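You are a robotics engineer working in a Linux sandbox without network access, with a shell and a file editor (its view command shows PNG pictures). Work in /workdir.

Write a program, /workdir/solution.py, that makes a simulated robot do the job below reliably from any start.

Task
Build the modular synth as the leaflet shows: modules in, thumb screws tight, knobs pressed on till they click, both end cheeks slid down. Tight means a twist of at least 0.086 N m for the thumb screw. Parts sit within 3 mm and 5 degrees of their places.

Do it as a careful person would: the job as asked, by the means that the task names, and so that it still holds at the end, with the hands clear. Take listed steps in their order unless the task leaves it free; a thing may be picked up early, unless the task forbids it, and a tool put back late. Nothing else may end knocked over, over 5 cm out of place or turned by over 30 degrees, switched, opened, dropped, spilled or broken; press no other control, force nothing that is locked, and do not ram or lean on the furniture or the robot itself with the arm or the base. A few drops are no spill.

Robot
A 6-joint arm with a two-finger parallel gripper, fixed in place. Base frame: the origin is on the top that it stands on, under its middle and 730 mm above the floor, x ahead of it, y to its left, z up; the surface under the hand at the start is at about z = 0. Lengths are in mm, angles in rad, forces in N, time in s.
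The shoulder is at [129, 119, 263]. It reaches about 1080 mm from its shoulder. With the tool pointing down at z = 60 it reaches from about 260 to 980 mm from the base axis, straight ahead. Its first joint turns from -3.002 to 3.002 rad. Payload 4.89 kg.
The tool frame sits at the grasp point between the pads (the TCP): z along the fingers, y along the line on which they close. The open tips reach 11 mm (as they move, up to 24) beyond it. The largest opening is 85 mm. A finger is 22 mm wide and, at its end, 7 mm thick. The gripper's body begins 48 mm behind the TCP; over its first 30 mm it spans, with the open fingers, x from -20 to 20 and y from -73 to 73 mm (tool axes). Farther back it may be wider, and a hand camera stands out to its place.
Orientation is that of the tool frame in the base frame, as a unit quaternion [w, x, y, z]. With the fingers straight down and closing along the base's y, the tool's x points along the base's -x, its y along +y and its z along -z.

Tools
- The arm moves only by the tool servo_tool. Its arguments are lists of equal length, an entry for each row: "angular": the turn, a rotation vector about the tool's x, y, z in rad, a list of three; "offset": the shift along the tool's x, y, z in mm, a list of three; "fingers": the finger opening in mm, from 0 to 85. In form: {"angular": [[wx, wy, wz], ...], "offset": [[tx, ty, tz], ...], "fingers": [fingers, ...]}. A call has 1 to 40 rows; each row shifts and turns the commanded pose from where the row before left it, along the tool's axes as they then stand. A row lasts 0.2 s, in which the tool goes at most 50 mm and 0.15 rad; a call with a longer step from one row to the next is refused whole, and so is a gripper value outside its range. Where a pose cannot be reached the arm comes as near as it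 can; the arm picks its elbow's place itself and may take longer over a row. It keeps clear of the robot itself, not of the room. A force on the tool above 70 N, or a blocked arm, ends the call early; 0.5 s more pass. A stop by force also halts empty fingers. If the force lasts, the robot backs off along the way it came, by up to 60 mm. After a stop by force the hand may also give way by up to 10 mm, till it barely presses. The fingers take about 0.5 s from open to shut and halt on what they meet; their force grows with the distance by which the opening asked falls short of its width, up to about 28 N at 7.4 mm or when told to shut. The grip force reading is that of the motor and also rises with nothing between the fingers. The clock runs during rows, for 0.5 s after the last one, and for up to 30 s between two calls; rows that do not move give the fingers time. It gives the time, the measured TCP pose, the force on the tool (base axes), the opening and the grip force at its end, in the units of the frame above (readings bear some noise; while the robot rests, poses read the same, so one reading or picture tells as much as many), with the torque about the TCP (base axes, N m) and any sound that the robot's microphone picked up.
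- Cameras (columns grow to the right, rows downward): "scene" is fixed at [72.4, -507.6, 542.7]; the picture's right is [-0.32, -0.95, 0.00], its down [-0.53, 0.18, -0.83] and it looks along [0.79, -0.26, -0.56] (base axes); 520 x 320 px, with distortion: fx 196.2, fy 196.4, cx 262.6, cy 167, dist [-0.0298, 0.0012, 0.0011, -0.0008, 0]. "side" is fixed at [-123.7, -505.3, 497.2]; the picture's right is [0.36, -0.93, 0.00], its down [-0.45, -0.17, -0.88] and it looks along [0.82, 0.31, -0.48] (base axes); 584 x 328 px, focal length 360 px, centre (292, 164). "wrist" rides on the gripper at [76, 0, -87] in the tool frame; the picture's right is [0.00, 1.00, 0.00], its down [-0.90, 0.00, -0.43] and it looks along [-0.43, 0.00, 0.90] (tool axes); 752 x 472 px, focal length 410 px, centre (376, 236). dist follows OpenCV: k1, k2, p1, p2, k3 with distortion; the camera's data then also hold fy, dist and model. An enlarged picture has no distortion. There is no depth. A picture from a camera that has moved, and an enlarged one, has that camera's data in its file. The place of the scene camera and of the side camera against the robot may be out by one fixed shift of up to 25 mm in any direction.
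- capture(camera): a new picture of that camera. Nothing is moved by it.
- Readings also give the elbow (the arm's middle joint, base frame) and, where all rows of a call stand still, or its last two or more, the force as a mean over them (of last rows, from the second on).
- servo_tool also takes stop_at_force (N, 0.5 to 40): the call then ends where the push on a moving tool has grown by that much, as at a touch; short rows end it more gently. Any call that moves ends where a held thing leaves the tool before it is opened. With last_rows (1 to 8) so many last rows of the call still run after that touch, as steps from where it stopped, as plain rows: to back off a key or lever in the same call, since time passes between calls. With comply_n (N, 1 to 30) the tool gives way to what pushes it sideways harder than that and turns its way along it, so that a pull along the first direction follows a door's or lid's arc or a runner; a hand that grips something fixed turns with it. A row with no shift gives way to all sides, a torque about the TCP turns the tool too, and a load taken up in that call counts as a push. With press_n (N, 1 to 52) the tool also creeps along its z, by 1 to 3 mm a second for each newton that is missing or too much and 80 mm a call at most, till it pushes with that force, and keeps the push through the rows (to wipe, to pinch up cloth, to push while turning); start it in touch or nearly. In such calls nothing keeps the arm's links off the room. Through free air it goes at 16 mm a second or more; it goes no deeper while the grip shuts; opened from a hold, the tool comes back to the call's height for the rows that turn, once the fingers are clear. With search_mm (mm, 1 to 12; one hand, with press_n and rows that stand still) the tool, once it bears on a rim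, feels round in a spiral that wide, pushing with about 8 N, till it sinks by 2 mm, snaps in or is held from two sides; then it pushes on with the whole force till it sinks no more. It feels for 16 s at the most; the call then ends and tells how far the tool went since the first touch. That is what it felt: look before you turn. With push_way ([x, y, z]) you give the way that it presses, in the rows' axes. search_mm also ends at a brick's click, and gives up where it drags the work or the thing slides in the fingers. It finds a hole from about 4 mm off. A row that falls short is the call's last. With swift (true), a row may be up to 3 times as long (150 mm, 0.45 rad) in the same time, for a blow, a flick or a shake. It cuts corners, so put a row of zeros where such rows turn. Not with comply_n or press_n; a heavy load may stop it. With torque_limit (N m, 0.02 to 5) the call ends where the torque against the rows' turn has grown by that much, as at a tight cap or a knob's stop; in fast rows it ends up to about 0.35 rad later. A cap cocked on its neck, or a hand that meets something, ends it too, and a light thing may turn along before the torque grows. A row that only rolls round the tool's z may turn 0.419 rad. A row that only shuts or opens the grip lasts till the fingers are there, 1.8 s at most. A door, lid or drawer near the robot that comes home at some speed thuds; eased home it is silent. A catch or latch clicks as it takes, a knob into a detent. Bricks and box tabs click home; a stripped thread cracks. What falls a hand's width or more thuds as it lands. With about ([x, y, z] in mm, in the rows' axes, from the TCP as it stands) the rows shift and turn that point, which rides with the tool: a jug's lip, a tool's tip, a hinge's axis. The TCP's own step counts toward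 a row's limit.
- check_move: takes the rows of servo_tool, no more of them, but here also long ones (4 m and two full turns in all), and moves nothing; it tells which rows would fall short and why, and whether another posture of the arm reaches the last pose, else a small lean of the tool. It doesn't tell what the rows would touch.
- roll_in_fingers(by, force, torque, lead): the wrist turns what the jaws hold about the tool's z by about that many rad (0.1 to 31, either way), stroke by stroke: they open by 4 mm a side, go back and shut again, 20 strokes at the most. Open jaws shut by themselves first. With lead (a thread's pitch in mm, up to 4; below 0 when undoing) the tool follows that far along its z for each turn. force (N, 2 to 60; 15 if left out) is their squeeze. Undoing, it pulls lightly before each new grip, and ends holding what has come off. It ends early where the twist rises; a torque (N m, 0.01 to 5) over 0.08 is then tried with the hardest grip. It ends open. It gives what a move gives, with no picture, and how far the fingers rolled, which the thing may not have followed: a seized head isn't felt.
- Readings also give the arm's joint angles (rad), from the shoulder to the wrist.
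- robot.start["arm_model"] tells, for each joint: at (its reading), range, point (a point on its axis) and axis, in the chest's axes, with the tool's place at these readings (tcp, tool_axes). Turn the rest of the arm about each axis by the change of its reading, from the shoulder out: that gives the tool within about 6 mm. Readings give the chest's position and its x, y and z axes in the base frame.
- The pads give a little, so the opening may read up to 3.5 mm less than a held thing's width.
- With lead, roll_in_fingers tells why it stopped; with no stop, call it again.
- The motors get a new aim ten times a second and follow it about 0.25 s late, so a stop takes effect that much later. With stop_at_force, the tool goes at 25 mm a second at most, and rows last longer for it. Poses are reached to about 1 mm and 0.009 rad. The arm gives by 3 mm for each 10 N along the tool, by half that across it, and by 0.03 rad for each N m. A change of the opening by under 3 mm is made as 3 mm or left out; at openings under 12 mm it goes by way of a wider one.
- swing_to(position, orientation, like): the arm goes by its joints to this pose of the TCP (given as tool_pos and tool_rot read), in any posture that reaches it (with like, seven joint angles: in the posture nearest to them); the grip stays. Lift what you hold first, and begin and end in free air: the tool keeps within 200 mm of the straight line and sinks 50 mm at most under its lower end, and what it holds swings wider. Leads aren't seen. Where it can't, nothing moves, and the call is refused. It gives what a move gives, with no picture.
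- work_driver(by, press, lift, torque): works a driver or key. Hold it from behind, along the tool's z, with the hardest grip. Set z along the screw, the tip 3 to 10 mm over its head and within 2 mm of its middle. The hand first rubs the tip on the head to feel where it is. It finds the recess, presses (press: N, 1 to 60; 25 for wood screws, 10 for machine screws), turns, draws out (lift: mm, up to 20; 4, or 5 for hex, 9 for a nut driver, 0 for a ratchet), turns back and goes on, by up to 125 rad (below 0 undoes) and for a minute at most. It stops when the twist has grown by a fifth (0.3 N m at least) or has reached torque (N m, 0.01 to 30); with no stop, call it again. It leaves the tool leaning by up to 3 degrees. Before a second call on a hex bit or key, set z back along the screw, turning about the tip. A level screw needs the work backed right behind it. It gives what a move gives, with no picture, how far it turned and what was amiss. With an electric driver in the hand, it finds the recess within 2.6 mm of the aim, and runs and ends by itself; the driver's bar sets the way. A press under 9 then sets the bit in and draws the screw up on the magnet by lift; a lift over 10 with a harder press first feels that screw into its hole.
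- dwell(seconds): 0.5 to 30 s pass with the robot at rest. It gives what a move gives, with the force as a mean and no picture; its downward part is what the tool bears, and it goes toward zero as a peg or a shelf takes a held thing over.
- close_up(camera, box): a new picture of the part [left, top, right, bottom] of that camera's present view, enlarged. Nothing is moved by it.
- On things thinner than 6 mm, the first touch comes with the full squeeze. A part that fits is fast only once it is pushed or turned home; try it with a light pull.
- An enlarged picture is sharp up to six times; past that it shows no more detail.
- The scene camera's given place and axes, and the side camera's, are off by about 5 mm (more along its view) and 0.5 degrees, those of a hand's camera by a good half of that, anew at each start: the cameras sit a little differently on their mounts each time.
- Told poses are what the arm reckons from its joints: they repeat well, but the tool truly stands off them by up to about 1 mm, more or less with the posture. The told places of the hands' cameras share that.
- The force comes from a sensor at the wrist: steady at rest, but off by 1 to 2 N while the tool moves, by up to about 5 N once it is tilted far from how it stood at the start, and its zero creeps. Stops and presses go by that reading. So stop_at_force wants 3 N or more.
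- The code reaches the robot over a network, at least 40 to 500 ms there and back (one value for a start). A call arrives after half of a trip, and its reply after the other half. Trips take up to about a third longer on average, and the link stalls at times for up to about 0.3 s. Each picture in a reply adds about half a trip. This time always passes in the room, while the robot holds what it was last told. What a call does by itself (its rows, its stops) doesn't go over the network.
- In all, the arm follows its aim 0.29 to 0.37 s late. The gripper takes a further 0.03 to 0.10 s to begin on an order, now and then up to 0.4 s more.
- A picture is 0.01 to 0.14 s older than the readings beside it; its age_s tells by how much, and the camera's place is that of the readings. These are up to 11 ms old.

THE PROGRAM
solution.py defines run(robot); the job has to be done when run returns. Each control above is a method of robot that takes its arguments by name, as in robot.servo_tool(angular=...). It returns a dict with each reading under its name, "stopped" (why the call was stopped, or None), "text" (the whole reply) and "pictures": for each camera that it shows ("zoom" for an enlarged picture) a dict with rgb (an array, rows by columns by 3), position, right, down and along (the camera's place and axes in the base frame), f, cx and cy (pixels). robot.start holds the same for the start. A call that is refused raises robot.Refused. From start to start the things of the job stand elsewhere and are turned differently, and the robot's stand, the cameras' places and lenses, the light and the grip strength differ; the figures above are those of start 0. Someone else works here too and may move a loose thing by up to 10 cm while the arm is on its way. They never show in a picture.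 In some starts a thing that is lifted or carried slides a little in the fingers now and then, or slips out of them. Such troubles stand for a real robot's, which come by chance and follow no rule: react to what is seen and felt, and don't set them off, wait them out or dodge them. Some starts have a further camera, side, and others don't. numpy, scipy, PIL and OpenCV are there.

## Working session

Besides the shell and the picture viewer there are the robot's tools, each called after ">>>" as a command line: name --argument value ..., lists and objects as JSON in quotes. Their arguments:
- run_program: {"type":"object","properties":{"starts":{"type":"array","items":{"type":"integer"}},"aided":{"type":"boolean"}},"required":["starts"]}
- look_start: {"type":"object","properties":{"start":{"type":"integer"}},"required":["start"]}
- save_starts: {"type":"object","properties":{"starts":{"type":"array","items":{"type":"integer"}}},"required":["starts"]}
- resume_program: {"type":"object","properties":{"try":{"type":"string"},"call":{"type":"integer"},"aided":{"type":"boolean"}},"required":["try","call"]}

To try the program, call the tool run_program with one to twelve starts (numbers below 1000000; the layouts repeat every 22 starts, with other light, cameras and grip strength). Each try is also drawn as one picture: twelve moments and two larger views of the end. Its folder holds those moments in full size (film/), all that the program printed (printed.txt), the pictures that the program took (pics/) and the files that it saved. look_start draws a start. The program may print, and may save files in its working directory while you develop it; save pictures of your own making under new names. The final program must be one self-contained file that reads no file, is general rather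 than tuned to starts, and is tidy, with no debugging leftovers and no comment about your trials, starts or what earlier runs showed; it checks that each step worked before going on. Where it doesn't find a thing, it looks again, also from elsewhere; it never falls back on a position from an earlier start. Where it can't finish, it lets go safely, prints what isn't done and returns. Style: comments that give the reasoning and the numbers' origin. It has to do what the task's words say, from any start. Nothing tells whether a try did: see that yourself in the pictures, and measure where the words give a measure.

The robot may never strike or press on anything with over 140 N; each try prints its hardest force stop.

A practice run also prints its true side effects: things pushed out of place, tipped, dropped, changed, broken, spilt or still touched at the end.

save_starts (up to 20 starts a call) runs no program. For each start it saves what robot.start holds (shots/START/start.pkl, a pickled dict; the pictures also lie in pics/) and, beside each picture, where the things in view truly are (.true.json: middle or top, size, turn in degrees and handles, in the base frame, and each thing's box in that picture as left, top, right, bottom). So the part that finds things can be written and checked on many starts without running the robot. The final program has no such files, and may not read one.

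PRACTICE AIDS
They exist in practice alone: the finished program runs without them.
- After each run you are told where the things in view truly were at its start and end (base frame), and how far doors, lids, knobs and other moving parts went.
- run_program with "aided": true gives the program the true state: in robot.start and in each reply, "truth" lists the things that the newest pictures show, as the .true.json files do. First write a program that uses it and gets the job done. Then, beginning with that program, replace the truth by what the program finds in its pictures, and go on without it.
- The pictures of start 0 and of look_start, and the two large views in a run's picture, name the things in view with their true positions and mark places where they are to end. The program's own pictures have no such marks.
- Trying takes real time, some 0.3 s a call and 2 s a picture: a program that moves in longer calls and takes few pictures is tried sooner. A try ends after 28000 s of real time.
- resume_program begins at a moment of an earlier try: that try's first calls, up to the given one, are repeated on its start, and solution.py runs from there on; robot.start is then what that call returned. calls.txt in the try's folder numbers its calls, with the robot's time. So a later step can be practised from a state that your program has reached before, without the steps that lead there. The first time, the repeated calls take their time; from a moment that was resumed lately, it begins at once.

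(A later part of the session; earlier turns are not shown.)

```bash
cd /workdir && cat lg.sh ev.py dv.py ed.py t7.py; for s in 13 14 15 16 17 18 19 20; do echo "== $s"; grep -E '!!!|ODD' runs/022_start$s/log.txt | cut -c1-170; done
```

```text
#!/bin/bash
# lg.sh run from to  : compact log by call numbers
awk -v a=$2 -v b=$3 '$1>=a && $1<=b' /workdir/runs/$1/log.txt | grep -v -E 'measure_held \.|measure_skiff [a-z]|hand_over|let_go$|loose |yellow knob$' | sed -e 's/stopped in row \([0-9]*\): the force.*aske/TOUCH r\1/' -e 's/  */ /g' | cut -c1-${4:-170}
"""ev.py run pics(a,b,c-d) [cols] [cell height] [crop]"""
from dv import *
R=Run(sys.argv[1]); pics=[i for p in sys.argv[2].split(',') for i in (range(int(p.split('-')[0]),int(p.split('-')[-1])+1))]
n=int(sys.argv[3]) if len(sys.argv)>3 else 4; h=int(sys.argv[4]) if len(sys.argv)>4 else 280; crop=len(sys.argv)<=5
best={}
for w,r,th,P,O in R.events(pics=pics):
    for p in P[-2:]:
        k=(p.index,w)
        if k not in best or w!='inspect' or r>best[k][0]: best[k]=(r,label(overlay(p,[th],O,crop=crop),f'p{p.index} {w[:12]} {th.name[:6]} {r:.2f}',h))
sheet([best[k][1] for k in sorted(best)],n,int(h*1.5),h)
import glob,pickle,time,sys
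exec(''.join(open(f).read() for f in sorted(glob.glob('/workdir/src/*.py'))))
np.set_printoptions(precision=2,suppress=True,linewidth=200)
def load(s):
    m,tr,log=pickle.load(open(f'/workdir/data/log{s}.pkl','rb')); mount=Lens(); seen=[]
    for l in log:
        if l['name'][0]!='g':
            l['P']=Picture(l['pic'],mount,l['tool'],l['w']); l['P'].rgb=l['pic']['rgb']
    for l in log[:8]:
        for t in l['truth']:
            if true_thing(t) and not any(t['name']==o['name'] and t['centre']==o['centre'] for o in seen): seen.append(t)
    return mount,log,seen
def true_thing(t):
    n=t['name']; x,y,z=t['centre']; yaw=t['yaw']*DEG
    if 'skiff' in n: return Thing('skiff',SKIFF,flat(x,y,yaw))
    if 'module' in n: return Thing(n.split()[0],MODULE,flat(x,y,yaw,26. if z>45 else 0))
    if 'cheek' in n: return Thing('cheek',CHEEK,flat(x,y,yaw))
    if 'knob' in n: return Thing(n,KNOB,flat(x,y,0,0 if z<12 else z-8.5))
    if 'screw' in n: return Thing('screw',SCREW,flat(x,y,0,z-12) if z>12 else flat(x,y,yaw,8)@turn(np.pi/2*Y)@shift(-12*Z))
def overlay(P,things,others=(),k=2,crop=True):
    im=cv2.resize(P.rgb[...,::-1].copy(),None,fx=k,fy=k,interpolation=cv2.INTER_CUBIC); allp=[]
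    for th in things:
        tr=Trace(th,P,others,1.)
        if not len(tr.points): continue
        pl,w=tr.nearest(np.zeros(len(tr.points)),2*tr.noise)
        for p,ww in zip(P.project(tr.points)-.5,w):
            q=(p+.5)*k-.5; allp.append(q); cv2.circle(im,(int(q[0]*16),int(q[1]*16)),20,(0,255,0) if ww>.4 else (255,0,255),-1,cv2.LINE_AA,4)
    if crop and allp:
        a=np.maximum(np.min(allp,0)-25,0).astype(int); b=(np.max(allp,0)+25).astype(int); im=im[a[1]:b[1],a[0]:b[0]]
    return im
def sheet(ims,n,w,h,out='/workdir/v/a.png'):
    M=np.zeros((h*((len(ims)+n-1)//n),w*n,3),np.uint8)
    for i,im in enumerate(ims):
        s=min(w/im.shape[1],h/im.shape[0]); im=cv2.resize(im,(max(1,int(im.shape[1]*s)),max(1,int(im.shape[0]*s))),interpolation=cv2.INTER_AREA)
        M[i//n*h:i//n*h+im.shape[0],i%n*w:i%n*w+im.shape[1]]=im
    cv2.imwrite(out,M)
def err(m): return np.r_[m.error[:3,3],Rotation.from_matrix(m.error[:3,:3]).as_rotvec()/DEG]
import json,os
SHP=dict(SKIFF=SKIFF, MODULE=MODULE, CHEEK=CHEEK, SCREW=SCREW, KNOB=KNOB, STRIP=STRIP, LEAFLET=LEAFLET, **{f'sk{i}': skiff_with(i) for i in range(5)})
class Run:
    def __init__(s,d):
        s.d=d if '/' in d else 'runs/'+d; s.files=[f for f in sorted(glob.glob(s.d+'/pics/*.png'),key=lambda f:int(os.path.basename(f).split('_')[0])) if not os.path.basename(f).startswith('000_')]
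        s.ev=pickle.load(open(s.d+'/events.pkl','rb')); s.lens=Lens()
        import re; n=int(re.findall(r'^ *\d+ p(\d+)',open(s.d+'/log.txt').read(),re.M)[-1]); s.files=s.files[max(len(s.files)-n,0):]
    def dec(s,o):
        if isinstance(o,tuple) and o[0]=='T': return Thing(o[1],SHP.get(o[2]),o[3])
        if isinstance(o,tuple) and o[0]=='P':
            f=s.files[o[1]-1]; j=json.load(open(f[:-3]+'json')); j['rgb']=cv2.imread(f)[...,::-1].copy()
            P=Picture(j,s.lens,o[2],o[3],*s.dec(o[4])); P.rgb=j['rgb']; P.index=o[1]; return P
        if isinstance(o,list): return [s.dec(x) for x in o]
        return o
    def events(s,who=None,name=None,pics=None):
        for w,kind,r,th,P,O,lens in s.ev:
            if (who and w not in who) or (name and not any(n in th[1] for n in name.split(','))) or (pics and P[-1][1] not in pics): continue
            s.lens.__dict__.update(lens); yield w,r,s.dec(th),s.dec(P),s.dec(O)
def label(im,t,h=300):
    im=cv2.resize(im,None,fx=h/im.shape[0],fy=h/im.shape[0],interpolation=cv2.INTER_AREA) if im.shape[0]>h else im.copy()
    cv2.putText(im,t,(3,16),0,.5,(0,0,0),3); cv2.putText(im,t,(3,16),0,.5,(255,255,255),1); return im
def sub(f,a,b,n=1):
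    f='/workdir/src/'+f; s=open(f).read(); assert a in s,(f,a); open(f,'w').write(s.replace(a,b,n))
def cut(f,a,b,new):
    f='/workdir/src/'+f; s=open(f).read(); i=s.index(a); j=s.index(b,i) if b else len(s); open(f,'w').write(s[:i]+new+s[j:])
G,SH,FI,SU,PL,AR,JO='10_geometry.py','20_shapes.py','30_fit.py','40_survey.py','50_plan.py','60_arm.py','70_job.py'
# planner test on stored worlds
from dv import *
SH=lambda n: MODULE if n in MODULES else CHEEK if n=='cheek' else SCREW if n=='screw' else KNOB
def world_of(s):
    d=pickle.load(open(f'data/world{s}.pkl','rb')); st=pickle.load(open(f'shots/{s}/start.pkl','rb'))
    W=World(Kinematics(st)); R=Room.__new__(Room); R.far,R.side,R.bare,R.heights=d['far'],d['side'],d['bare'],d['heights']; R.leaflet=Thing('leaflet',LEAFLET,d['leaflet'])
    R.heights=cv2.resize(R.heights,level(0,2).shape[1::-1],interpolation=cv2.INTER_NEAREST); R.heights[143:]=0; R.heights[98:,12:]=np.minimum(R.heights[98:,12:],42)
    W.room=R; W.skiff=Thing('skiff',SKIFF,d['skiff']); W.strip=Thing('strip',STRIP,d['strip']); W.loose=[Thing(n,SH(n),f) for n,f in d['parts']]
    R.explained=W.loose+[W.skiff,W.strip]; return W
if __name__=='__main__':
  for s in map(int,sys.argv[1:]):
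    W=world_of(s); out=[]; T0=time.time(); seats=list_seats(); home=shift((550,-180,330))@downward(0)
    def desc(g):
        t=f'{np.degrees(np.arccos(min(1,-g.tool[2,2]))):.0f}'+'a'*g.askew+'e'*(g.width==24)
        try: W.route(home,W.kinematics.solve(home),g.hover,g.opening,None); W.route(g.lifted,W.kinematics.solve(g.lifted),home,g.width,g.held)
        except Trouble as e: t+='NOROUTE'
        return t
    def nearer(p):
        st=next(x for x in seats if x.name==p.name and x not in W.filled); plan=W.relay(p,W.place_of(st))
        if plan:
            W.loose.remove(p); t=desc(plan[0]); W.loose.insert(0,p); p.frame=plan[1].frame; return t+'>'
    for seat in seats:
        t0=time.time(); part=next((p for p in W.loose if p.name==seat.name),None)
        if part is None: out.append(seat.name[:3]+':none'); W.filled.append(seat); continue
        place=W.place_of(seat); tag=''
        if not any(list(W.views(part,a)) for a in (250,330,420)): tag+='NOVIEW'
        for k in range(4):
            g=W.direct_grasp(part,place)
            if g: W.loose.remove(part); tag+=desc(g); break
            t=nearer(part)
            if not t:
                for o in W.blockers(part):
                    t=nearer(o)
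                    if t: t=f'[{o.name} {t}]'; break
            if not t: tag+=f'FAIL{np.round(part.middle[:2])}'; W.loose.remove(part); break
            tag+=t
        W.filled.append(seat); out.append(f'{seat.name[:3]}:{tag}'+(f'({time.time()-t0:.0f}s)' if time.time()-t0>4 else ''))
    print(s,' '.join(out),round(time.time()-T0),flush=True)
== 13
  74 p29     174     !!! Lost the envelope left the fingers
 103 p41     236     !!! Lost the fingers closed to 0 mm on the envelope, not to 12
 177 p66     412    !!! Lost the screw left the fingers
 180 p67     420    ODD thumb screw [598.0, -191.0, 12.0] 69.0 180
 245 p88     728    !!! Lost the screw left the fingers
 248 p89     735    ODD thumb screw [587.0, -169.0, 12.0] 140.0 180
 309 p110   1024    !!! Lost no screw was found that the hand can get at
 334 p122   1078    !!! Lost no screw was found that the hand can get at
 357 p133   1128    !!! Lost no screw was found that the hand can get at
 382 p145   1187    !!! Lost no screw was found that the hand can get at
 407 p157   1244    !!! Lost no screw was found that the hand can get at
 432 p169   1305    !!! Lost no screw was found that the hand can get at
 455 p180   1358    !!! Lost no screw was found that the hand can get at
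 480 p192   1421    !!! Lost no screw was found that the hand can get at
 481 p192   1428   !!! Trouble giving up on the thumb screw of the envelope
== 14
 207 p67     743     !!! Lost the thumb screw of the envelope is not in its place
 251 p83     841     ODD thumb screw [418.0, -171.0, 60.0] 80.0 65
 251 p83     841     !!! Trouble the screw's tip met something 4 mm above the panel
 254 p84     849    ODD thumb screw [312.0, -175.0, 358.0] 140.0 14
 254 p84     849    ODD thumb screw [323.0, -180.0, 357.0] 138.0 58
 256 p85     851    ODD thumb screw [492.0, -175.0, 357.0] 140.0 14
 256 p85     851    ODD thumb screw [503.0, -180.0, 356.0] 138.0 58
 258 p86     853    ODD thumb screw [672.0, -175.0, 356.0] 140.0 14
 258 p86     853    ODD thumb screw [683.0, -180.0, 355.0] 138.0 58
 260 p87     855    ODD thumb screw [882.0, -161.0, 302.0] 139.0 28
 260 p87     855    ODD thumb screw [893.0, -166.0, 304.0] 142.0 41
 262 p88     858    ODD thumb screw [841.0, -287.0, 286.0] 65.0 23
 262 p88     858    ODD thumb screw [839.0, -299.0, 287.0] 67.0 46
 264 p89     862    ODD thumb screw [662.0, -445.0, 356.0] 140.0 14
 264 p89     862    ODD thumb screw [674.0, -450.0, 355.0] 138.0 58
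 266 p90     864    ODD thumb screw [482.0, -445.0, 357.0] 140.0 14
 266 p90     864    ODD thumb screw [493.0, -450.0, 356.0] 138.0 58
 268 p91     866    ODD thumb screw [302.0, -445.0, 358.0] 140.0 14
 268 p91     866    ODD thumb screw [313.0, -451.0, 356.0] 138.0 58
 270 p92     870    ODD thumb screw [391.0, -194.0, 362.0] 36.0 18
 270 p92     870    ODD thumb screw [383.0, -204.0, 363.0] 37.0 52
 302 p100   1105    !!! Lost no screw was found that the hand can get at
== 15
  57 p23     141    !!! Lost the filter left the fingers
 260 p85    1114     !!! Lost the screw is no longer where it was
== 16
  75 p29     137    !!! Lost the envelope left the fingers
 104 p41     190    !!! Lost the envelope left the fingers
 178 p66     346    !!! Lost the screw left the fingers
 181 p67     354    ODD thumb screw [483.0, -158.0, 12.0] -4.0 180
 207 p78     406      !!! Lost the screw left the fingers
 275 p100    684      !!! Lost the fingers closed to 14 mm on the screw, not to 24
 346 p122    982     !!! Blocked there is no free way for the arm
 347 p122    986    !!! Blocked there is no free way for the arm
 348 p122    988    !!! Blocked there is no free way for the arm
 349 p122    990    !!! Blocked there is no free way for the arm
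 350 p122    991    !!! Blocked there is no free way for the arm
 351 p122    992    !!! Blocked there is no free way for the arm
 352 p122    993    !!! Blocked there is no free way for the arm
 353 p122    994    !!! Blocked there is no free way for the arm
 354 p122    995   !!! Trouble giving up on the thumb screw of the envelope
 354 p122    995   !!! Blocked there is no free way for the arm
== 17
 127 p44     278     !!! Blocked there is no free way for the arm
== 18
  92 p35     241     !!! Lost the amplifier left the fingers
  95 p36     250    ODD amplifier module [786.0, -309.0, 21.0] 6.0 135
 113 p45     283    !!! Lost no amplifier was found that the hand can get at
 132 p54     329    !!! Lost no amplifier was found that the hand can get at
 153 p64     379    !!! Lost no amplifier was found that the hand can get at
 174 p74     428    !!! Lost no amplifier was found that the hand can get at
 195 p84     476    !!! Lost no amplifier was found that the hand can get at
 214 p93     522    !!! Lost no amplifier was found that the hand can get at
 235 p103    572    !!! Lost no amplifier was found that the hand can get at
 236 p103    584   !!! Trouble giving up on the amplifier module
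== 19
 122 p45     241     !!! Trouble the screw's tip met something 4 mm above the panel
 125 p46     249    ODD thumb screw [250.0, -95.0, 358.0] 174.0 62
 127 p47     251    ODD thumb screw [430.0, -95.0, 357.0] 175.0 62
 129 p48     253    ODD thumb screw [610.0, -95.0, 356.0] 175.0 62
 131 p49     255    ODD thumb screw [823.0, -76.0, 304.0] 170.0 45
 133 p50     258    ODD thumb screw [780.0, -225.0, 286.0] 96.0 50
 135 p51     261    ODD thumb screw [783.0, -376.0, 303.0] 170.0 44
 137 p52     263    ODD thumb screw [599.0, -365.0, 354.0] 174.0 62
 139 p53     266    ODD thumb screw [419.0, -365.0, 356.0] 174.0 62
 141 p54     268    ODD thumb screw [239.0, -365.0, 357.0] 174.0 62
 143 p55     271    ODD thumb screw [322.0, -134.0, 363.0] 69.0 56
 178 p64     514     !!! Blocked there is no free way for the arm
 199 p74     553     !!! Blocked there is no free way for the arm
 261 p95     833     !!! Blocked there is no free way for the arm
 284 p106    874     !!! Blocked there is no free way for the arm
 307 p117    916     !!! Blocked there is no free way for the arm
 463 p166   1492    !!! Lost no yellow knob was found that the hand can get at
 588 p208   1688    !!! Trouble the rear blue knob does not go in
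 591 p209   1695    ODD blue knob [304.0, -129.0, 361.0] 83.0 11
 593 p210   1697    ODD blue knob [484.0, -129.0, 362.0] 83.0 11
 595 p211   1699    ODD blue knob [664.0, -129.0, 361.0] 83.0 11
 603 p215   1709    ODD blue knob [654.0, -399.0, 362.0] 82.0 12
 605 p216   1711    ODD blue knob [474.0, -399.0, 362.0] 82.0 12
 607 p217   1713    ODD blue knob [294.0, -399.0, 362.0] 82.0 12
 682 p241   1822    !!! Trouble the rear blue knob does not go in
 685 p242   1829    ODD blue knob [252.0, -93.0, 361.0] 77.0 11
 687 p243   1831    ODD blue knob [432.0, -93.0, 361.0] 77.0 11
 689 p244   1833    ODD blue knob [611.0, -93.0, 361.0] 77.0 11
 697 p248   1846    ODD blue knob [602.0, -363.0, 362.0] 76.0 11
 699 p249   1848    ODD blue knob [422.0, -363.0, 361.0] 76.0 11
 701 p250   1850    ODD blue knob [241.0, -363.0, 362.0] 76.0 11
 776 p274   1961    !!! Trouble the rear blue knob does not go in
 779 p275   1967    ODD blue knob [323.0, -178.0, 360.0] 62.0 11
 781 p276   1969    ODD blue knob [503.0, -177.0, 360.0] 62.0 11
 783 p277   1971    ODD blue knob [682.0, -177.0, 361.0] 62.0 11
 789 p280   1980    ODD blue knob [672.0, -448.0, 361.0] 62.0 11
 791 p281   1982    ODD blue knob [493.0, -448.0, 361.0] 62.0 11
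 793 p282   1984    ODD blue knob [313.0, -447.0, 362.0] 62.0 11
 868 p306   2092    !!! Trouble the rear blue knob does not go in
 871 p307   2100    ODD blue knob [283.0, -93.0, 362.0] 101.0 12
 873 p308   2102    ODD blue knob [463.0, -93.0, 361.0] 101.0 11
 875 p309   2104    ODD blue knob [643.0, -93.0, 360.0] 101.0 11
 883 p313   2114    ODD blue knob [633.0, -363.0, 361.0] 102.0 12
 885 p314   2116    ODD blue knob [453.0, -363.0, 361.0] 102.0 12
 887 p315   2118    ODD blue knob [273.0, -363.0, 361.0] 102.0 12
 962 p339   2227    !!! Trouble the rear blue knob does not go in
 965 p340   2234    ODD blue knob [304.0, -126.0, 361.0] 82.0 12
 967 p341   2236    ODD blue knob [484.0, -126.0, 361.0] 82.0 12
 969 p342   2238    ODD blue knob [664.0, -126.0, 361.0] 82.0 12
1056 p372   2362    !!! Trouble the rear blue knob does not go in
1059 p373   2369    ODD blue knob [252.0, -92.0, 361.0] 60.0 12
1061 p374   2371    ODD blue knob [432.0, -92.0, 361.0] 60.0 12
1063 p375   2373    ODD blue knob [612.0, -92.0, 362.0] 60.0 12
1150 p405   2494    !!! Trouble the rear blue knob does not go in
1163 p411   2513    ODD blue knob [671.0, -447.0, 362.0] 47.0 12
1165 p412   2515    ODD blue knob [491.0, -447.0, 362.0] 47.0 12
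1242 p437   2624    !!! Trouble the rear blue knob does not go in
1243 p437   2628   !!! Trouble giving up on the rear blue knob
== 20
 157 p54     467     !!! Trouble the screw does not sit in the fingers as it should
 160 p55     475    ODD thumb screw [248.0, -94.0, 356.0] 158.0 68
 162 p56     477    ODD thumb screw [428.0, -94.0, 356.0] 157.0 68
 164 p57     479    ODD thumb screw [608.0, -94.0, 355.0] 153.0 67
 166 p58     481    ODD thumb screw [821.0, -74.0, 305.0] 157.0 50
 168 p59     484    ODD thumb screw [778.0, -223.0, 288.0] 82.0 56
 170 p60     487    ODD thumb screw [780.0, -374.0, 306.0] 154.0 50
 172 p61     489    ODD thumb screw [597.0, -364.0, 356.0] 148.0 67
 174 p62     491    ODD thumb screw [417.0, -364.0, 356.0] 148.0 67
 176 p63     493    ODD thumb screw [238.0, -364.0, 356.0] 148.0 67
 178 p64     497    ODD thumb screw [318.0, -133.0, 361.0] 48.0 61
 265 p87     980     !!! Blocked there is no free way for the arm
 385 p126   1323     !!! Lost the yellow knob left the fingers
```

```bash
cd /workdir && ./lg.sh 022_start14 180 310 190
```

```text
 180 p59 542 ~servo n4 f -> [425.0, -235.2, 131.3] w27.6 F[-0.1, 0.0, 0.2] 
 181 p60 542 support 0.70 in measure_skiff
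 181 p60 542 skiff <skiff [ 482.3 -208.4 25.3] yaw 92.4> seat <screw [ 424.8 -236.1 55.3] yaw 92.3>
 182 p60 546 ~servo n13 f4.0 -> [425.1, -236.7, 86.4] w27.6 F[0.1, -0.1, 0.2] 
 183 p60 608 ~roll_ n0 f -> [424.0, -235.9, 83.6] w24.4 F[-0.1, -0.1, -0.1] fingers rolled: 18.5
 184 p60 669 ~roll_ n0 f -> [423.5, -235.1, 81.2] w24.4 F[0.2, 0.1, 0.2] fingers rolled: 15.708
 185 p60 702 ~roll_ n0 f -> [422.9, -235.0, 80.2] w23.7 F[0.4, -0.2, 0.0] the twist at the wrist rose to the torque asked for fingers rolled: 3.491
 186 p60 704 ~servo n5 f -> [422.9, -235.1, 140.6] w23.7 F[0.3, -0.3, -0.2] 
 186 p60 704 measure_seated thumb screw of the filter
 187 p60 706 ~servo n8 f -> [390.7, -217.2, 203.1] w85.2 F[0.6, 0.6, 0.5] 
 188 p61 706 merit 0.70 in measure_seated
 188 p61 706 -> -2.03 TRUE [422.0, -235.0, 56.0] yaw -135.0 tilt 0
 188 p61 706 build thumb screw of the envelope
 188 p61 706 fetch thumb screw of the envelope
 188 p61 706 inspect <screw [ 734.7 -294.1 8. ] yaw 15.8 z[0.96, 0.27, 0.0]>
 189 p61 709 ~servo n10 f -> [747.7, -299.1, 160.5] w85.2 F[0.0, -0.2, -0.5] 
 190 p62 709 best_of 0.67 screw
 190 p62 709 best_of 0.69 screw
 190 p62 709 -> True <screw [ 734.1 -296.3 8. ] yaw 14.9 z[0.97, 0.26, 0.0]> TRUE [734.0, -297.0, 8.0] yaw 14.0 tilt 91
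 190 p62 709 take <screw [ 734.1 -296.3 8. ] yaw 14.9 z[0.97, 0.26, 0.0]> grasp(tilt 35 w16 o32 askew False)
 191 p62 712 ~servo n8 f -> [774.3, -285.4, 108.5] w32.4 F[-0.2, -1.3, -0.8] 
 192 p63 712 merit 0.61 in take
 193 p63 717 ~servo n19 f4.0 -> [749.7, -292.4, 27.2] w32.4 F[-0.4, -0.9, -0.6] 
 194 p63 719 ~servo n3 f -> [750.0, -292.3, 27.5] w15.6 F[0.0, -1.1, -0.8] 
 195 p63 721 ~servo n9 f -> [750.0, -292.4, 110.8] w15.6 F[0.3, -0.9, -1.0] 
 195 p63 721 insert thumb screw of the envelope
 196 p63 727 ~servo n24 f -> [417.7, -167.4, 122.7] w15.6 F[-0.3, 0.7, 0.7] 
 197 p64 727 fit_held 0.87 moved 1.3 0.2deg
 197 p64 727 held [13.1 0.5 32.5] [-0.819, -0.003, -0.574] <screw [ 423.9 -185.4 105.1] yaw -72.4> TRUE [423.0, -186.0, 106.0] yaw 108.0 tilt 1
 197 p64 727 support 0.77 in measure_skiff
 197 p64 727 skiff <skiff [ 481.6 -209. 25.3] yaw 91.6> seat <screw [ 422.1 -185.1 55.3] yaw 91.7>
 198 p64 730 ~servo n5 f8.0 -> [416.4, -160.6, 88.3] w15.6 F[-0.7, 1.0, 1.0] 
 199 p64 732 ~servo n7 f4.0 -> [416.1, -160.5, 82.8] w15.6 F[-0.5, 0.4, 1.9] TOUCH r7
 199 p64 732 measure_hole thumb screw of the envelope
 200 p65 732 fit_held 0.87 moved 0.2 0.2deg
 200 p65 732 held [13. 0.6 32.6] [-0.821, -0.001, -0.571] <screw [ 422.4 -178.7 65.3] yaw -72.4> TRUE [422.0, -179.0, 66.0] yaw 108.0 tilt 1
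 200 p65 732 support 0.85 in measure_hole
 200 p65 732 skiff <skiff [ 481.7 -209.4 25.3] yaw 91.6> seat <screw [ 422.2 -185.5 55.3] yaw 91.7>
 201 p65 734 ~servo n4 f -> [415.9, -167.5, 85.6] w15.6 F[-0.7, 1.1, 0.7] 
 202 p65 736 ~servo n6 f6.0 -> [415.6, -166.8, 80.2] w15.6 F[-0.9, 0.7, 2.0] TOUCH r6
 203 p66 736 fit_held 0.83 moved 0.7 0.1deg
 203 p66 736 held [12.4 0.5 32.9] [-0.821, 0.0, -0.571] <screw [ 422. -185.8 63.2] yaw -72.5> TRUE [421.0, -186.0, 64.0] yaw 108.0 tilt 0
 204 p66 738 ~servo n3 f -> [415.6, -166.8, 80.2] w23.7 F[-0.8, 0.7, 1.4] 
 205 p66 740 ~servo n7 f -> [415.7, -166.6, 150.0] w23.7 F[-0.5, 0.9, 0.7] 
 205 p66 740 finish thumb screw of the envelope 0
 205 p66 740 measure_seated thumb screw of the envelope
 206 p66 743 ~servo n11 f -> [386.4, -169.4, 203.2] w85.2 F[0.5, 0.5, 0.4] 
 207 p67 743 merit 0.02 in measure_seated
 207 p67 743 !!! Lost the thumb screw of the envelope is not in its place
 207 p67 743 withdraw
 208 p67 744 ~servo n1 f12.0 -> [386.3, -169.7, 203.1] w85.2 F[0.6, 0.5, 0.5] 
 208 p67 744 survey
 209 p67 747 ~servo n9 f -> [255.1, -97.0, 380.0] w85.2 F[0.7, -0.7, -0.6] 
 211 p68 749 ~servo n6 f -> [435.7, -96.7, 379.8] w85.2 F[0.1, -0.4, -0.3] 
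 213 p69 751 ~servo n6 f -> [615.3, -95.9, 379.7] w85.2 F[0.0, -0.6, -0.3] 
 215 p70 753 ~servo n6 f -> [821.2, -74.2, 331.2] w85.2 F[0.4, 0.0, 0.5] 
 217 p71 756 ~servo n11 f -> [778.1, -225.5, 313.7] w85.2 F[0.3, 0.2, -0.1] 
 219 p72 760 ~servo n11 f -> [781.3, -374.6, 330.9] w85.2 F[0.5, 0.2, -0.1] 
 221 p73 762 ~servo n6 f -> [605.8, -366.8, 379.8] w85.2 F[0.4, -0.6, -0.3] 
 223 p74 764 ~servo n6 f -> [425.1, -367.0, 379.3] w85.2 F[0.5, -0.7, -0.2] 
 225 p75 766 ~servo n6 f -> [245.8, -366.5, 379.5] w85.2 F[0.5, -0.4, -0.6] 
 227 p76 770 ~servo n14 f -> [316.9, -138.1, 385.8] w85.2 F[0.7, -0.2, 0.3] 
 228 p77 770 support 0.65 in survey
 228 p77 770 lens [-5.5 -3.7 -1.8] skiff <skiff [ 481.7 -209.4 25.3] yaw 91.6> far 996.0 leaflet [ 538.1 -497.3]
 228 p77 770 fetch thumb screw of the envelope
 228 p77 770 inspect <screw [ 856.6 -412.4 8. ] yaw 4.2 z[1.0, 0.07, 0.0]>
 229 p77 783 ~servo n18 f -> [822.1, -393.9, 155.8] w85.2 F[0.3, 0.3, 0.7] 
 230 p78 783 best_of 0.64 screw
 230 p78 783 best_of 0.64 screw
 230 p78 783 -> True <screw [ 855.4 -413. 8. ] yaw 1.0 z[1.0, 0.02, 0.0]> TRUE [855.0, -413.0, 8.0] yaw 1.0 tilt 91
 230 p78 783 bring_nearer <screw [ 855.4 -413. 8. ] yaw 1.0 z[1.0, 0.02, 0.0]>
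 230 p78 783 take <screw [ 855.4 -413. 8. ] yaw 1.0 z[1.0, 0.02, 0.0]> grasp(tilt 24 w16 o32 askew False)
 231 p78 791 ~servo n21 f -> [841.6, -412.8, 111.1] w32.0 F[0.8, 1.3, 0.7] 
 232 p79 791 merit 0.62 in take
 233 p79 796 ~servo n19 f4.0 -> [860.0, -411.5, 28.0] w32.0 F[0.8, 0.9, 0.8] 
 234 p79 798 ~servo n3 f -> [860.0, -411.6, 27.9] w15.6 F[0.7, 1.0, 0.9] 
 235 p79 800 ~servo n9 f -> [859.4, -411.7, 111.1] w15.6 F[0.8, 1.1, 0.0] 
 235 p79 800 put_down .
 236 p79 806 ~servo n28 f -> [677.4, -39.1, 59.3] w15.6 F[0.1, -0.7, -0.3] 
 237 p79 811 ~servo n18 f4.0 -> [677.5, -39.3, 27.6] w15.6 F[0.1, -1.2, 0.5] stopped in row 18: the force on the tool changed by as much as was ask
 238 p79 812 ~servo n3 f -> [677.5, -39.3, 27.6] w24.4 F[0.1, -1.1, -0.1] 
 239 p79 815 ~servo n7 f -> [677.2, -39.2, 97.3] w24.4 F[0.4, -1.1, -0.9] 
 239 p79 815 inspect <screw [680.6 -39.5 8. ] yaw 153.2 z[-1.0, 0.06, 0.0]>
 240 p79 816 ~servo n5 f -> [693.7, -40.4, 160.5] w85.2 F[0.0, -0.1, -0.3] 
 241 p80 816 best_of 0.66 screw
 241 p80 816 best_of 0.66 screw
 241 p80 816 -> True <screw [682.7 -41.4 8. ] yaw 176.5 z[-1.0, 0.06, 0.0]> TRUE [682.0, -41.0, 8.0] yaw -103.0 tilt 91
 241 p80 816 take <screw [682.7 -41.4 8. ] yaw 176.5 z[-1.0, 0.06, 0.0]> grasp(tilt 45 w16 o32 askew False)
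 242 p80 823 ~servo n26 f -> [631.7, -38.3, 104.2] w31.6 F[1.3, 2.4, 0.9] 
 243 p81 823 merit 0.67 in take
 244 p81 828 ~servo n19 f4.0 -> [665.8, -40.5, 25.2] w31.6 F[0.8, 2.5, 0.9] 
 245 p81 829 ~servo n3 f -> [665.7, -40.5, 25.3] w15.6 F[1.1, 2.1, 1.7] 
 246 p81 832 ~servo n9 f -> [665.7, -40.3, 107.4] w15.6 F[0.9, 2.3, 0.9] 
 246 p81 832 insert thumb screw of the envelope
 247 p81 837 ~servo n20 f -> [417.4, -168.7, 123.0] w15.6 F[-0.2, 0.4, 0.4] 
 248 p82 837 fit_held 0.82 moved 0.8 0.7deg
 248 p82 837 held [ 8.5 0.2 33.1] [-0.699, -0.004, -0.715] <screw [ 422.4 -185.2 105.5] yaw -73.3> TRUE [422.0, -185.0, 106.0] yaw 100.0 tilt 2
 248 p82 837 support 0.73 in measure_skiff
 248 p82 837 skiff <skiff [ 481.4 -208.7 25.3] yaw 92.0> seat <screw [ 421.8 -185.4 55.3] yaw 92.1>
 249 p82 840 ~servo n5 f8.0 -> [416.7, -162.3, 87.9] w15.6 F[-0.4, -0.6, 3.1] 
 250 p82 841 ~servo n7 f4.0 -> [416.8, -162.2, 87.4] w15.6 F[-0.1, 0.5, 1.4] TOUCH r3
 250 p82 841 measure_hole thumb screw of the envelope
 251 p83 841 ODD thumb screw [418.0, -171.0, 60.0] 80.0 65
 251 p83 841 fit_held 0.59 moved 0.7 1.1deg
 251 p83 841 held [ 9.1 0.1 32.7] [-0.713, -0.005, -0.701] <screw [ 421.6 -178.1 69.6] yaw -73.4 z[0.0, -0.02, 1.0]> TRUE [421.0, -178.0, 70.0] yaw 100.0 tilt 2
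 251 p83 841 !!! Trouble the screw's tip met something 4 mm above the panel
 251 p83 841 withdraw
 252 p83 845 ~servo n15 f12.0 -> [416.9, -162.6, 158.1] w15.6 F[-0.4, 0.4, -0.1] 
 252 p83 845 survey
 253 p83 849 ~servo n13 f -> [327.3, -182.4, 380.5] w15.6 F[0.5, -0.3, -0.6] 
 254 p84 849 ODD thumb screw [312.0, -175.0, 358.0] 140.0 14
 254 p84 849 ODD thumb screw [323.0, -180.0, 357.0] 138.0 58
 255 p84 851 ~servo n6 f -> [507.9, -182.5, 379.3] w15.6 F[0.4, -0.4, -0.8] 
 256 p85 851 ODD thumb screw [492.0, -175.0, 357.0] 140.0 14
 256 p85 851 ODD thumb screw [503.0, -180.0, 356.0] 138.0 58
 257 p85 853 ~servo n6 f -> [687.3, -182.3, 378.6] w15.6 F[0.4, -0.7, -0.5] 
 258 p86 853 ODD thumb screw [672.0, -175.0, 356.0] 140.0 14
 258 p86 853 ODD thumb screw [683.0, -180.0, 355.0] 138.0 58
 259 p86 855 ~servo n6 f -> [891.1, -164.9, 328.5] w15.6 F[0.2, 0.5, -0.3] 
 260 p87 855 ODD thumb screw [882.0, -161.0, 302.0] 139.0 28
 260 p87 855 ODD thumb screw [893.0, -166.0, 304.0] 142.0 41
 261 p87 858 ~servo n11 f -> [839.4, -299.2, 311.5] w15.6 F[0.5, 0.1, -0.4] 
 262 p88 858 ODD thumb screw [841.0, -287.0, 286.0] 65.0 23
 262 p88 858 ODD thumb screw [839.0, -299.0, 287.0] 67.0 46
 263 p88 862 ~servo n11 f -> [678.3, -452.4, 378.6] w15.6 F[0.6, 0.0, -0.7] 
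 264 p89 862 ODD thumb screw [662.0, -445.0, 356.0] 140.0 14
 264 p89 862 ODD thumb screw [674.0, -450.0, 355.0] 138.0 58
 265 p89 864 ~servo n6 f -> [498.0, -452.5, 379.5] w15.6 F[0.5, -0.6, -0.8] 
 266 p90 864 ODD thumb screw [482.0, -445.0, 357.0] 140.0 14
 266 p90 864 ODD thumb screw [493.0, -450.0, 356.0] 138.0 58
 267 p90 866 ~servo n6 f -> [317.3, -453.1, 380.2] w15.6 F[0.6, -0.3, -0.7] 
 268 p91 866 ODD thumb screw [302.0, -445.0, 358.0] 140.0 14
 268 p91 866 ODD thumb screw [313.0, -451.0, 356.0] 138.0 58
 269 p91 870 ~servo n15 f -> [381.9, -205.5, 386.6] w15.6 F[0.5, 0.1, -0.4] 
 270 p92 870 ODD thumb screw [391.0, -194.0, 362.0] 36.0 18
 270 p92 870 ODD thumb screw [383.0, -204.0, 363.0] 37.0 52
 270 p92 870 support 0.73 in survey
 270 p92 870 lens [-5.5 -3.7 -1.8] skiff <skiff [ 481.4 -208.7 25.3] yaw 92.0> far 996.0 leaflet [ 546.7 -496.7]
 270 p92 870 unburden thumb screw of the envelope
 270 p92 870 put_down .
 271 p92 884 ~servo n17 f -> [663.1, -57.9, 55.1] w15.6 F[0.8, 2.1, 1.1] 
 272 p92 889 ~servo n18 f4.0 -> [662.3, -57.9, 25.6] w15.6 F[1.1, 2.3, 2.1] stopped in row 18: the force on the tool changed by as much as was ask
 273 p92 890 ~servo n3 f -> [662.2, -57.9, 25.6] w23.7 F[0.9, 2.3, 1.3] 
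 274 p92 892 ~servo n7 f -> [661.9, -57.0, 95.4] w23.7 F[1.1, 2.4, 0.9] 
 274 p92 892 fetch thumb screw of the envelope
 274 p92 892 inspect <screw [679.6 -59.5 8.1] yaw -146.7 z[-1.0, 0.09, 0.01]>
 275 p92 898 ~servo n26 f -> [692.8, -60.6, 160.4] w85.2 F[0.3, -0.1, -0.1] 
 276 p93 898 best_of 0.65 screw
 276 p93 898 best_of 0.65 screw
 276 p93 898 -> True <screw [678.4 -59.5 8. ] yaw 173.4 z[-0.99, 0.11, 0.0]> TRUE [678.0, -60.0, 8.0] yaw -105.0 tilt 91
 276 p93 898 take <screw [678.4 -59.5 8. ] yaw 173.4 z[-0.99, 0.11, 0.0]> grasp(tilt 45 w16 o32 askew False)
 277 p93 905 ~servo n27 f -> [627.6, -53.6, 103.8] w32.0 F[1.0, 2.4, 0.8] 
 278 p94 905 merit 0.65 in take
 279 p94 910 ~servo n19 f4.0 -> [661.4, -56.8, 25.8] w32.0 F[0.8, 2.5, 1.3] 
 280 p94 912 ~servo n3 f -> [661.4, -56.8, 25.7] w15.6 F[1.0, 2.2, 1.3] 
 281 p94 914 ~servo n9 f -> [661.2, -57.0, 108.3] w15.6 F[0.6, 2.3, 0.5] 
 281 p94 914 insert thumb screw of the envelope
 282 p94 919 ~servo n20 f -> [416.1, -168.7, 122.8] w15.6 F[-0.6, 0.8, 0.4] 
 283 p95 919 fit_held 0.79 moved 0.5 0.4deg
 283 p95 919 held [ 8.8 -0.1 33.3] [-0.711, 0.003, -0.703] <screw [ 421.2 -185.3 104.9] yaw -72.8> TRUE [421.0, -185.0, 106.0] yaw 99.0 tilt 2
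 283 p95 919 support 0.74 in measure_skiff
 283 p95 919 skiff <skiff [ 481.1 -208. 25.3] yaw 91.9> seat <screw [ 421.2 -184.1 55.3] yaw 91.9>
 284 p95 922 ~servo n5 f8.0 -> [415.4, -160.5, 87.1] w15.6 F[-0.6, 0.6, 0.6] 
 285 p95 924 ~servo n7 f4.0 -> [415.2, -160.4, 82.9] w15.6 F[-0.5, 0.5, 1.5] TOUCH r6
 285 p95 924 measure_hole thumb screw of the envelope
 286 p96 924 fit_held 0.85 moved 0.2 0.2deg
 286 p96 924 held [ 8.8 0.1 33.2] [-0.713, 0.006, -0.701] <screw [ 420.6 -177. 65.2] yaw -72.9> TRUE [420.0, -177.0, 66.0] yaw 99.0 tilt 2
 286 p96 924 support 0.79 in measure_hole
 286 p96 924 skiff <skiff [ 482.4 -209. 25.3] yaw 91.9> seat <screw [ 422.4 -185.1 55.2] yaw 91.9>
 287 p96 926 ~servo n5 f -> [417.4, -168.3, 85.5] w15.6 F[-1.0, 1.1, 0.5] 
 288 p96 928 ~servo n6 f6.0 -> [417.2, -167.9, 79.7] w15.6 F[-1.0, 1.8, 0.2] TOUCH r6
 289 p97 928 fit_held 0.82 moved 0.1 0.3deg
 289 p97 928 held [ 8.7 0.1 33. ] [-0.715, 0.009, -0.699] <screw [ 422.6 -184.5 62.2] yaw -72.9> TRUE [422.0, -185.0, 63.0] yaw 99.0 tilt 1
 290 p97 930 ~servo n3 f -> [417.2, -167.9, 79.9] w23.7 F[-0.5, 0.9, 1.0] 
 291 p97 932 ~servo n7 f -> [417.3, -168.2, 150.2] w23.7 F[-0.6, 0.2, 0.5] 
 291 p97 932 finish thumb screw of the envelope 0
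 291 p97 932 measure_seated thumb screw of the envelope
 292 p97 935 ~servo n10 f -> [386.6, -168.8, 204.1] w84.8 F[0.2, 0.6, 0.3] 
 293 p98 935 merit 0.70 in measure_seated
 293 p98 935 -> 2.97 TRUE [421.0, -184.0, 60.0] yaw 115.0 tilt 0
 293 p98 935 tighten thumb screw of the envelope 2.97
 294 p98 937 ~servo n5 f -> [422.7, -185.0, 128.7] w28.3 F[0.0, 0.1, 0.2] 
 295 p99 937 support 0.75 in measure_skiff
 295 p99 937 skiff <skiff [ 482.1 -207.8 25.3] yaw 91.9> seat <screw [ 422.2 -184.1 55.2] yaw 91.9>
 296 p99 941 ~servo n13 f4.0 -> [422.8, -184.4, 84.1] w28.3 F[-0.1, -0.4, 0.2] 
 297 p99 1003 ~roll_ n0 f -> [420.8, -183.7, 81.2] w24.1 F[-0.1, -0.6, 0.1] fingers rolled: 18.326
 298 p99 1063 ~roll_ n0 f -> [420.7, -183.4, 78.5] w24.1 F[0.3, -0.9, -0.2] fingers rolled: 15.708
 299 p99 1099 ~roll_ n0 f -> [420.3, -183.0, 78.6] w24.4 F[0.0, -0.7, 0.0] the twist at the wrist rose to the torque asked for fingers rolled: 2.635
 300 p99 1100 ~servo n5 f -> [420.3, -182.8, 139.2] w24.4 F[0.0, -0.7, -0.5] 
 300 p99 1100 measure_seated thumb screw of the envelope
 301 p99 1105 ~servo n17 f -> [386.8, -168.5, 202.5] w84.8 F[0.2, -0.2, 0.4] 
 302 p100 1105 merit 0.71 in measure_seated
 302 p100 1105 -> -2.48 TRUE [420.0, -183.0, 56.0] yaw 96.0 tilt 0
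 302 p100 1105 build thumb screw of the amplifier
 302 p100 1105 fetch thumb screw of the amplifier
 302 p100 1105 !!! Lost no screw was found that the hand can get at
 302 p100 1105 withdraw
 303 p100 1106 ~servo n1 f12.0 -> [386.8, -168.6, 202.5] w84.8 F[0.1, -0.2, 0.2] 
 303 p100 1106 survey
 304 p100 1108 ~servo n8 f -> [285.9, -97.0, 379.2] w84.8 F[-0.4, -1.1, -0.4] 
 306 p101 1110 ~servo n6 f -> [466.5, -96.1, 378.9] w84.8 F[-0.4, -1.3, -0.7] 
 308 p102 1113 ~servo n6 f -> [645.7, -95.4, 379.3] w84.8 F[-0.3, -1.1, -0.6] 
 310 p103 1115 ~servo n6 f -> [851.5, -58.3, 330.3] w84.8 F[0.1, -0.4, 0.0] 
```

```bash
cd /workdir && cat > st1.py <<'E'
import re,sys,glob
for d in sys.argv[1:]:
    L=open(d+'/log.txt').read().splitlines(); cur=None
    for i,l in enumerate(L):
        if 'measure_hole thumb' in l:
            seg=L[i:i+22]; t=' '.join(seg)
            seat=re.search(r'seat <screw \[([^\]]*)\]',t); helds=re.findall(r'held \[[^\]]*\] \[[^\]]*\] <screw \[([^\]]*)\][^T]*(?:TRUE \[([^\]]*)\] yaw \S+ tilt (\d+))?',t)
            f6=next((s for s in seg if 'f6.0' in s),''); F=re.search(r'F\[([^\]]*)\]',f6)
            after=next((s for s in L[i:i+30] if '-> ' in s and 'servo' not in s and 'TRUE' in s),'')
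            print(d[-2:],l.split()[0],'seat',seat and seat.group(1).split(),'| held',[(h[0].split(),h[1],h[2]) for h in helds[1:2]],'touch' if 'stopped' in f6 else 'free',F and F.group(1),'|',after[20:75].strip())
E
python st1.py runs/022_start* | tr -d "'" | cut -c1-210
```

```text
13 209 seat [616.8, -244.6, 56.8] | held [([617., -244.5, 62.], 617.0, -245.0, 61.0, 0)] free -0.9, 2.2, -0.8 | -> 3.95 TRUE [617.0, -245.0, 60.0] yaw -179.0 tilt 0
13 288 seat [617.3, -193.7, 56.6] | held [([616.9, -193.6, 62.5], 617.0, -194.0, 62.0, 1)] free -0.9, 3.2, -0.8 | -> 3.70 TRUE [617.0, -194.0, 60.0] yaw -153.0 tilt 0
14 136 seat [429., -290., 55.3] | held [([428.6, -289.3, 61.2], 428.0, -289.0, 62.0, 1)] free -0.9, 2.2, 2.0 | -> 3.86 TRUE [428.0, -289.0, 60.0] yaw 132.0 tilt 0
14 164 seat [425., -235.7, 55.4] | held [([425.1, -236.1, 65.1], 425.0, -235.0, 66.0, 2)] touch 2.6, 2.8, 1.6 | 
14 171 seat [425.2, -234.9, 55.3] | held [([425.4, -235.1, 61.7], 424.0, -236.0, 62.0, 1)] free 2.7, 0.9, 0.6 | -> 4.55 TRUE [424.0, -236.0, 60.0] yaw -114.0 tilt 0
14 199 seat [422.2, -185.5, 55.3] | held [([422., -185.8, 63.2], 421.0, -186.0, 64.0, 0)] touch -0.9, 0.7, 2.0 | 
14 250 seat None | held [] free None | 
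14 285 seat [422.4, -185.1, 55.2] | held [([422.6, -184.5, 62.2], 422.0, -185.0, 63.0, 1)] touch -1.0, 1.8, 0.2 | -> 2.97 TRUE [421.0, -184.0, 60.0] yaw 115.0 tilt 0
14 334 seat [420.6, -132.2, 55.3] | held [([420.2, -131.9, 62.2], 420.0, -132.0, 63.0, 1)] touch -1.1, 0.2, 0.5 | -> 3.01 TRUE [419.0, -132.0, 60.0] yaw -175.0 tilt 0
15 154 seat [708., -189.2, 56.4] | held [([707.9, -189.4, 64.5], 709.0, -189.0, 64.0, 1)] touch -0.2, -1.9, 0.6 | 
15 161 seat [707.9, -189.5, 56.5] | held [([708., -190.4, 62.2], 709.0, -190.0, 62.0, 1)] free -0.4, -4.2, -0.2 | -> 3.18 TRUE [709.0, -190.0, 60.0] yaw -109.0 tilt 0
15 189 seat [657.6, -186., 56.3] | held [([657., -186.6, 61.5], 658.0, -187.0, 61.0, 1)] free -1.1, -2.9, -1.2 | -> 2.95 TRUE [658.0, -187.0, 60.0] yaw -96.0 tilt 0
15 228 seat [605.5, -183.2, 56.3] | held [([605.4, -184., 61.7], 606.0, -184.0, 61.0, 1)] free -2.6, -3.7, 0.2 | -> 2.98 TRUE [606.0, -184.0, 60.0] yaw -119.0 tilt 0
15 290 seat [554.2, -179.4, 56.2] | held [([553.7, -179.7, 61.7], 555.0, -180.0, 62.0, 1)] free -2.7, -3.6, -0.3 | -> 3.50 TRUE [555.0, -181.0, 60.0] yaw -140.0 tilt 0
16 250 seat [700.5, -135.4, 55.7] | held [([700.2, -135.1, 62.2], 700.0, -135.0, 62.0, 0)] free 1.1, -0.9, 1.8 | -> 4.03 TRUE [699.0, -136.0, 60.0] yaw 134.0 tilt 0
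16 318 seat [689.6, -184.9, 56.2] | held [([689.4, -184.8, 62.2], 689.0, -186.0, 62.0, 0)] free 2.8, 0.1, -0.2 | -> 4.42 TRUE [689.0, -185.0, 60.0] yaw 54.0 tilt 0
17 159 seat [500.8, -281.8, 56.6] | held [([500.6, -281.2, 61.9], 500.0, -281.0, 61.0, 2)] free 1.1, -2.0, 1.6 | -> 2.73 TRUE [500.0, -280.0, 60.0] yaw 179.0 tilt 0
17 187 seat [498.9, -231.6, 56.] | held [([499.3, -231.7, 61.8], 496.0, -228.0, 62.0, 2)] free -1.4, -1.3, 4.4 | -> -2.22 TRUE [496.0, -228.0, 60.0] yaw 133.0 tilt 0
17 226 seat [494., -176.3, 56.6] | held [([494.5, -176.5, 61.8], 493.0, -176.0, 61.0, 1)] free 1.1, -1.7, 1.7 | -> 3.57 TRUE [493.0, -176.0, 60.0] yaw -169.0 tilt 0
17 265 seat [491.8, -125.1, 56.6] | held [([491.9, -124.9, 62.2], 491.0, -124.0, 61.0, 1)] free 0.8, -2.6, 2.5 | -> 3.95 TRUE [491.0, -124.0, 60.0] yaw 160.0 tilt 0
19 114 seat [646.5, -368.5, 55.] | held [([647., -372.5, 69.8], 648.0, -363.0, 63.0, 1)] touch -0.5, 2.1, 0.8 | 
19 121 seat None | held [] free None | 
19 159 seat [644.6, -363.2, 55.1] | held [([644.4, -362.1, 63.1], 646.0, -361.0, 64.0, 1)] free -1.1, 1.2, 5.5 | -> 7.72 TRUE [648.0, -361.0, 63.0] yaw -77.0 tilt 9
19 242 seat [593.9, -365.4, 55.1] | held [([594.5, -364.8, 60.6], 596.0, -364.0, 62.0, 1)] free 1.2, -0.2, 0.2 | -> 4.72 TRUE [596.0, -364.0, 60.0] yaw -95.0 tilt 0
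19 337 seat [542.9, -367.2, 55.5] | held [([542.5, -366.9, 60.9], 544.0, -367.0, 61.0, 0)] free 1.5, -0.7, 0.9 | -> 4.48 TRUE [544.0, -367.0, 60.0] yaw 134.0 tilt 0
19 365 seat [490.9, -372.5, 55.3] | held [([491., -372.6, 65.5], 492.0, -370.0, 66.0, 2)] touch -0.4, 0.6, 1.6 | 
19 372 seat [491.1, -372.2, 55.6] | held [([491.5, -371.4, 60.7], 492.0, -369.0, 61.0, 2)] free 1.6, 0.1, 1.0 | -> 2.57 TRUE [493.0, -369.0, 60.0] yaw 109.0 tilt 0
20 114 seat [652.1, -287.1, 56.7] | held [([651.7, -287.8, 62.6], 651.0, -286.0, 62.0, 0)] free -4.4, -0.8, 2.3 | -> 3.83 TRUE [651.0, -287.0, 60.0] yaw -95.0 tilt 0
20 153 seat [600., -289.3, 57.1] | held [] free 0.4, 0.3, 0.1 | 
20 193 seat [601.9, -286.7, 55.8] | held [([602.1, -286.9, 63.8], 601.0, -288.0, 64.0, 2)] free -2.9, 0.8, 7.1 | 
20 200 seat [601.7, -287.4, 56.] | held [([602.2, -287.3, 64.2], 601.0, -289.0, 64.0, 1)] touch -2.2, 0.4, 2.4 | 
20 207 seat [601.6, -287.7, 56.3] | held [([600.7, -287.8, 61.5], 600.0, -289.0, 61.0, 1)] free -3.8, 0.1, 1.7 | -> 2.99 TRUE [600.0, -288.0, 60.0] yaw -83.0 tilt 0
20 246 seat [549.9, -290.8, 56.8] | held [([549.7, -290.8, 62.2], 549.0, -290.0, 62.0, 1)] free -3.6, 0.0, 1.2 | -> 3.06 TRUE [548.0, -290.0, 60.0] yaw -80.0 tilt 0
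20 295 seat [497.4, -292.5, 56.9] | held [([497., -292., 61.9], 497.0, -291.0, 61.0, 1)] free 1.5, 0.4, 0.0 | -> 3.79 TRUE [497.0, -291.0, 60.0] yaw 107.0 tilt 0
```

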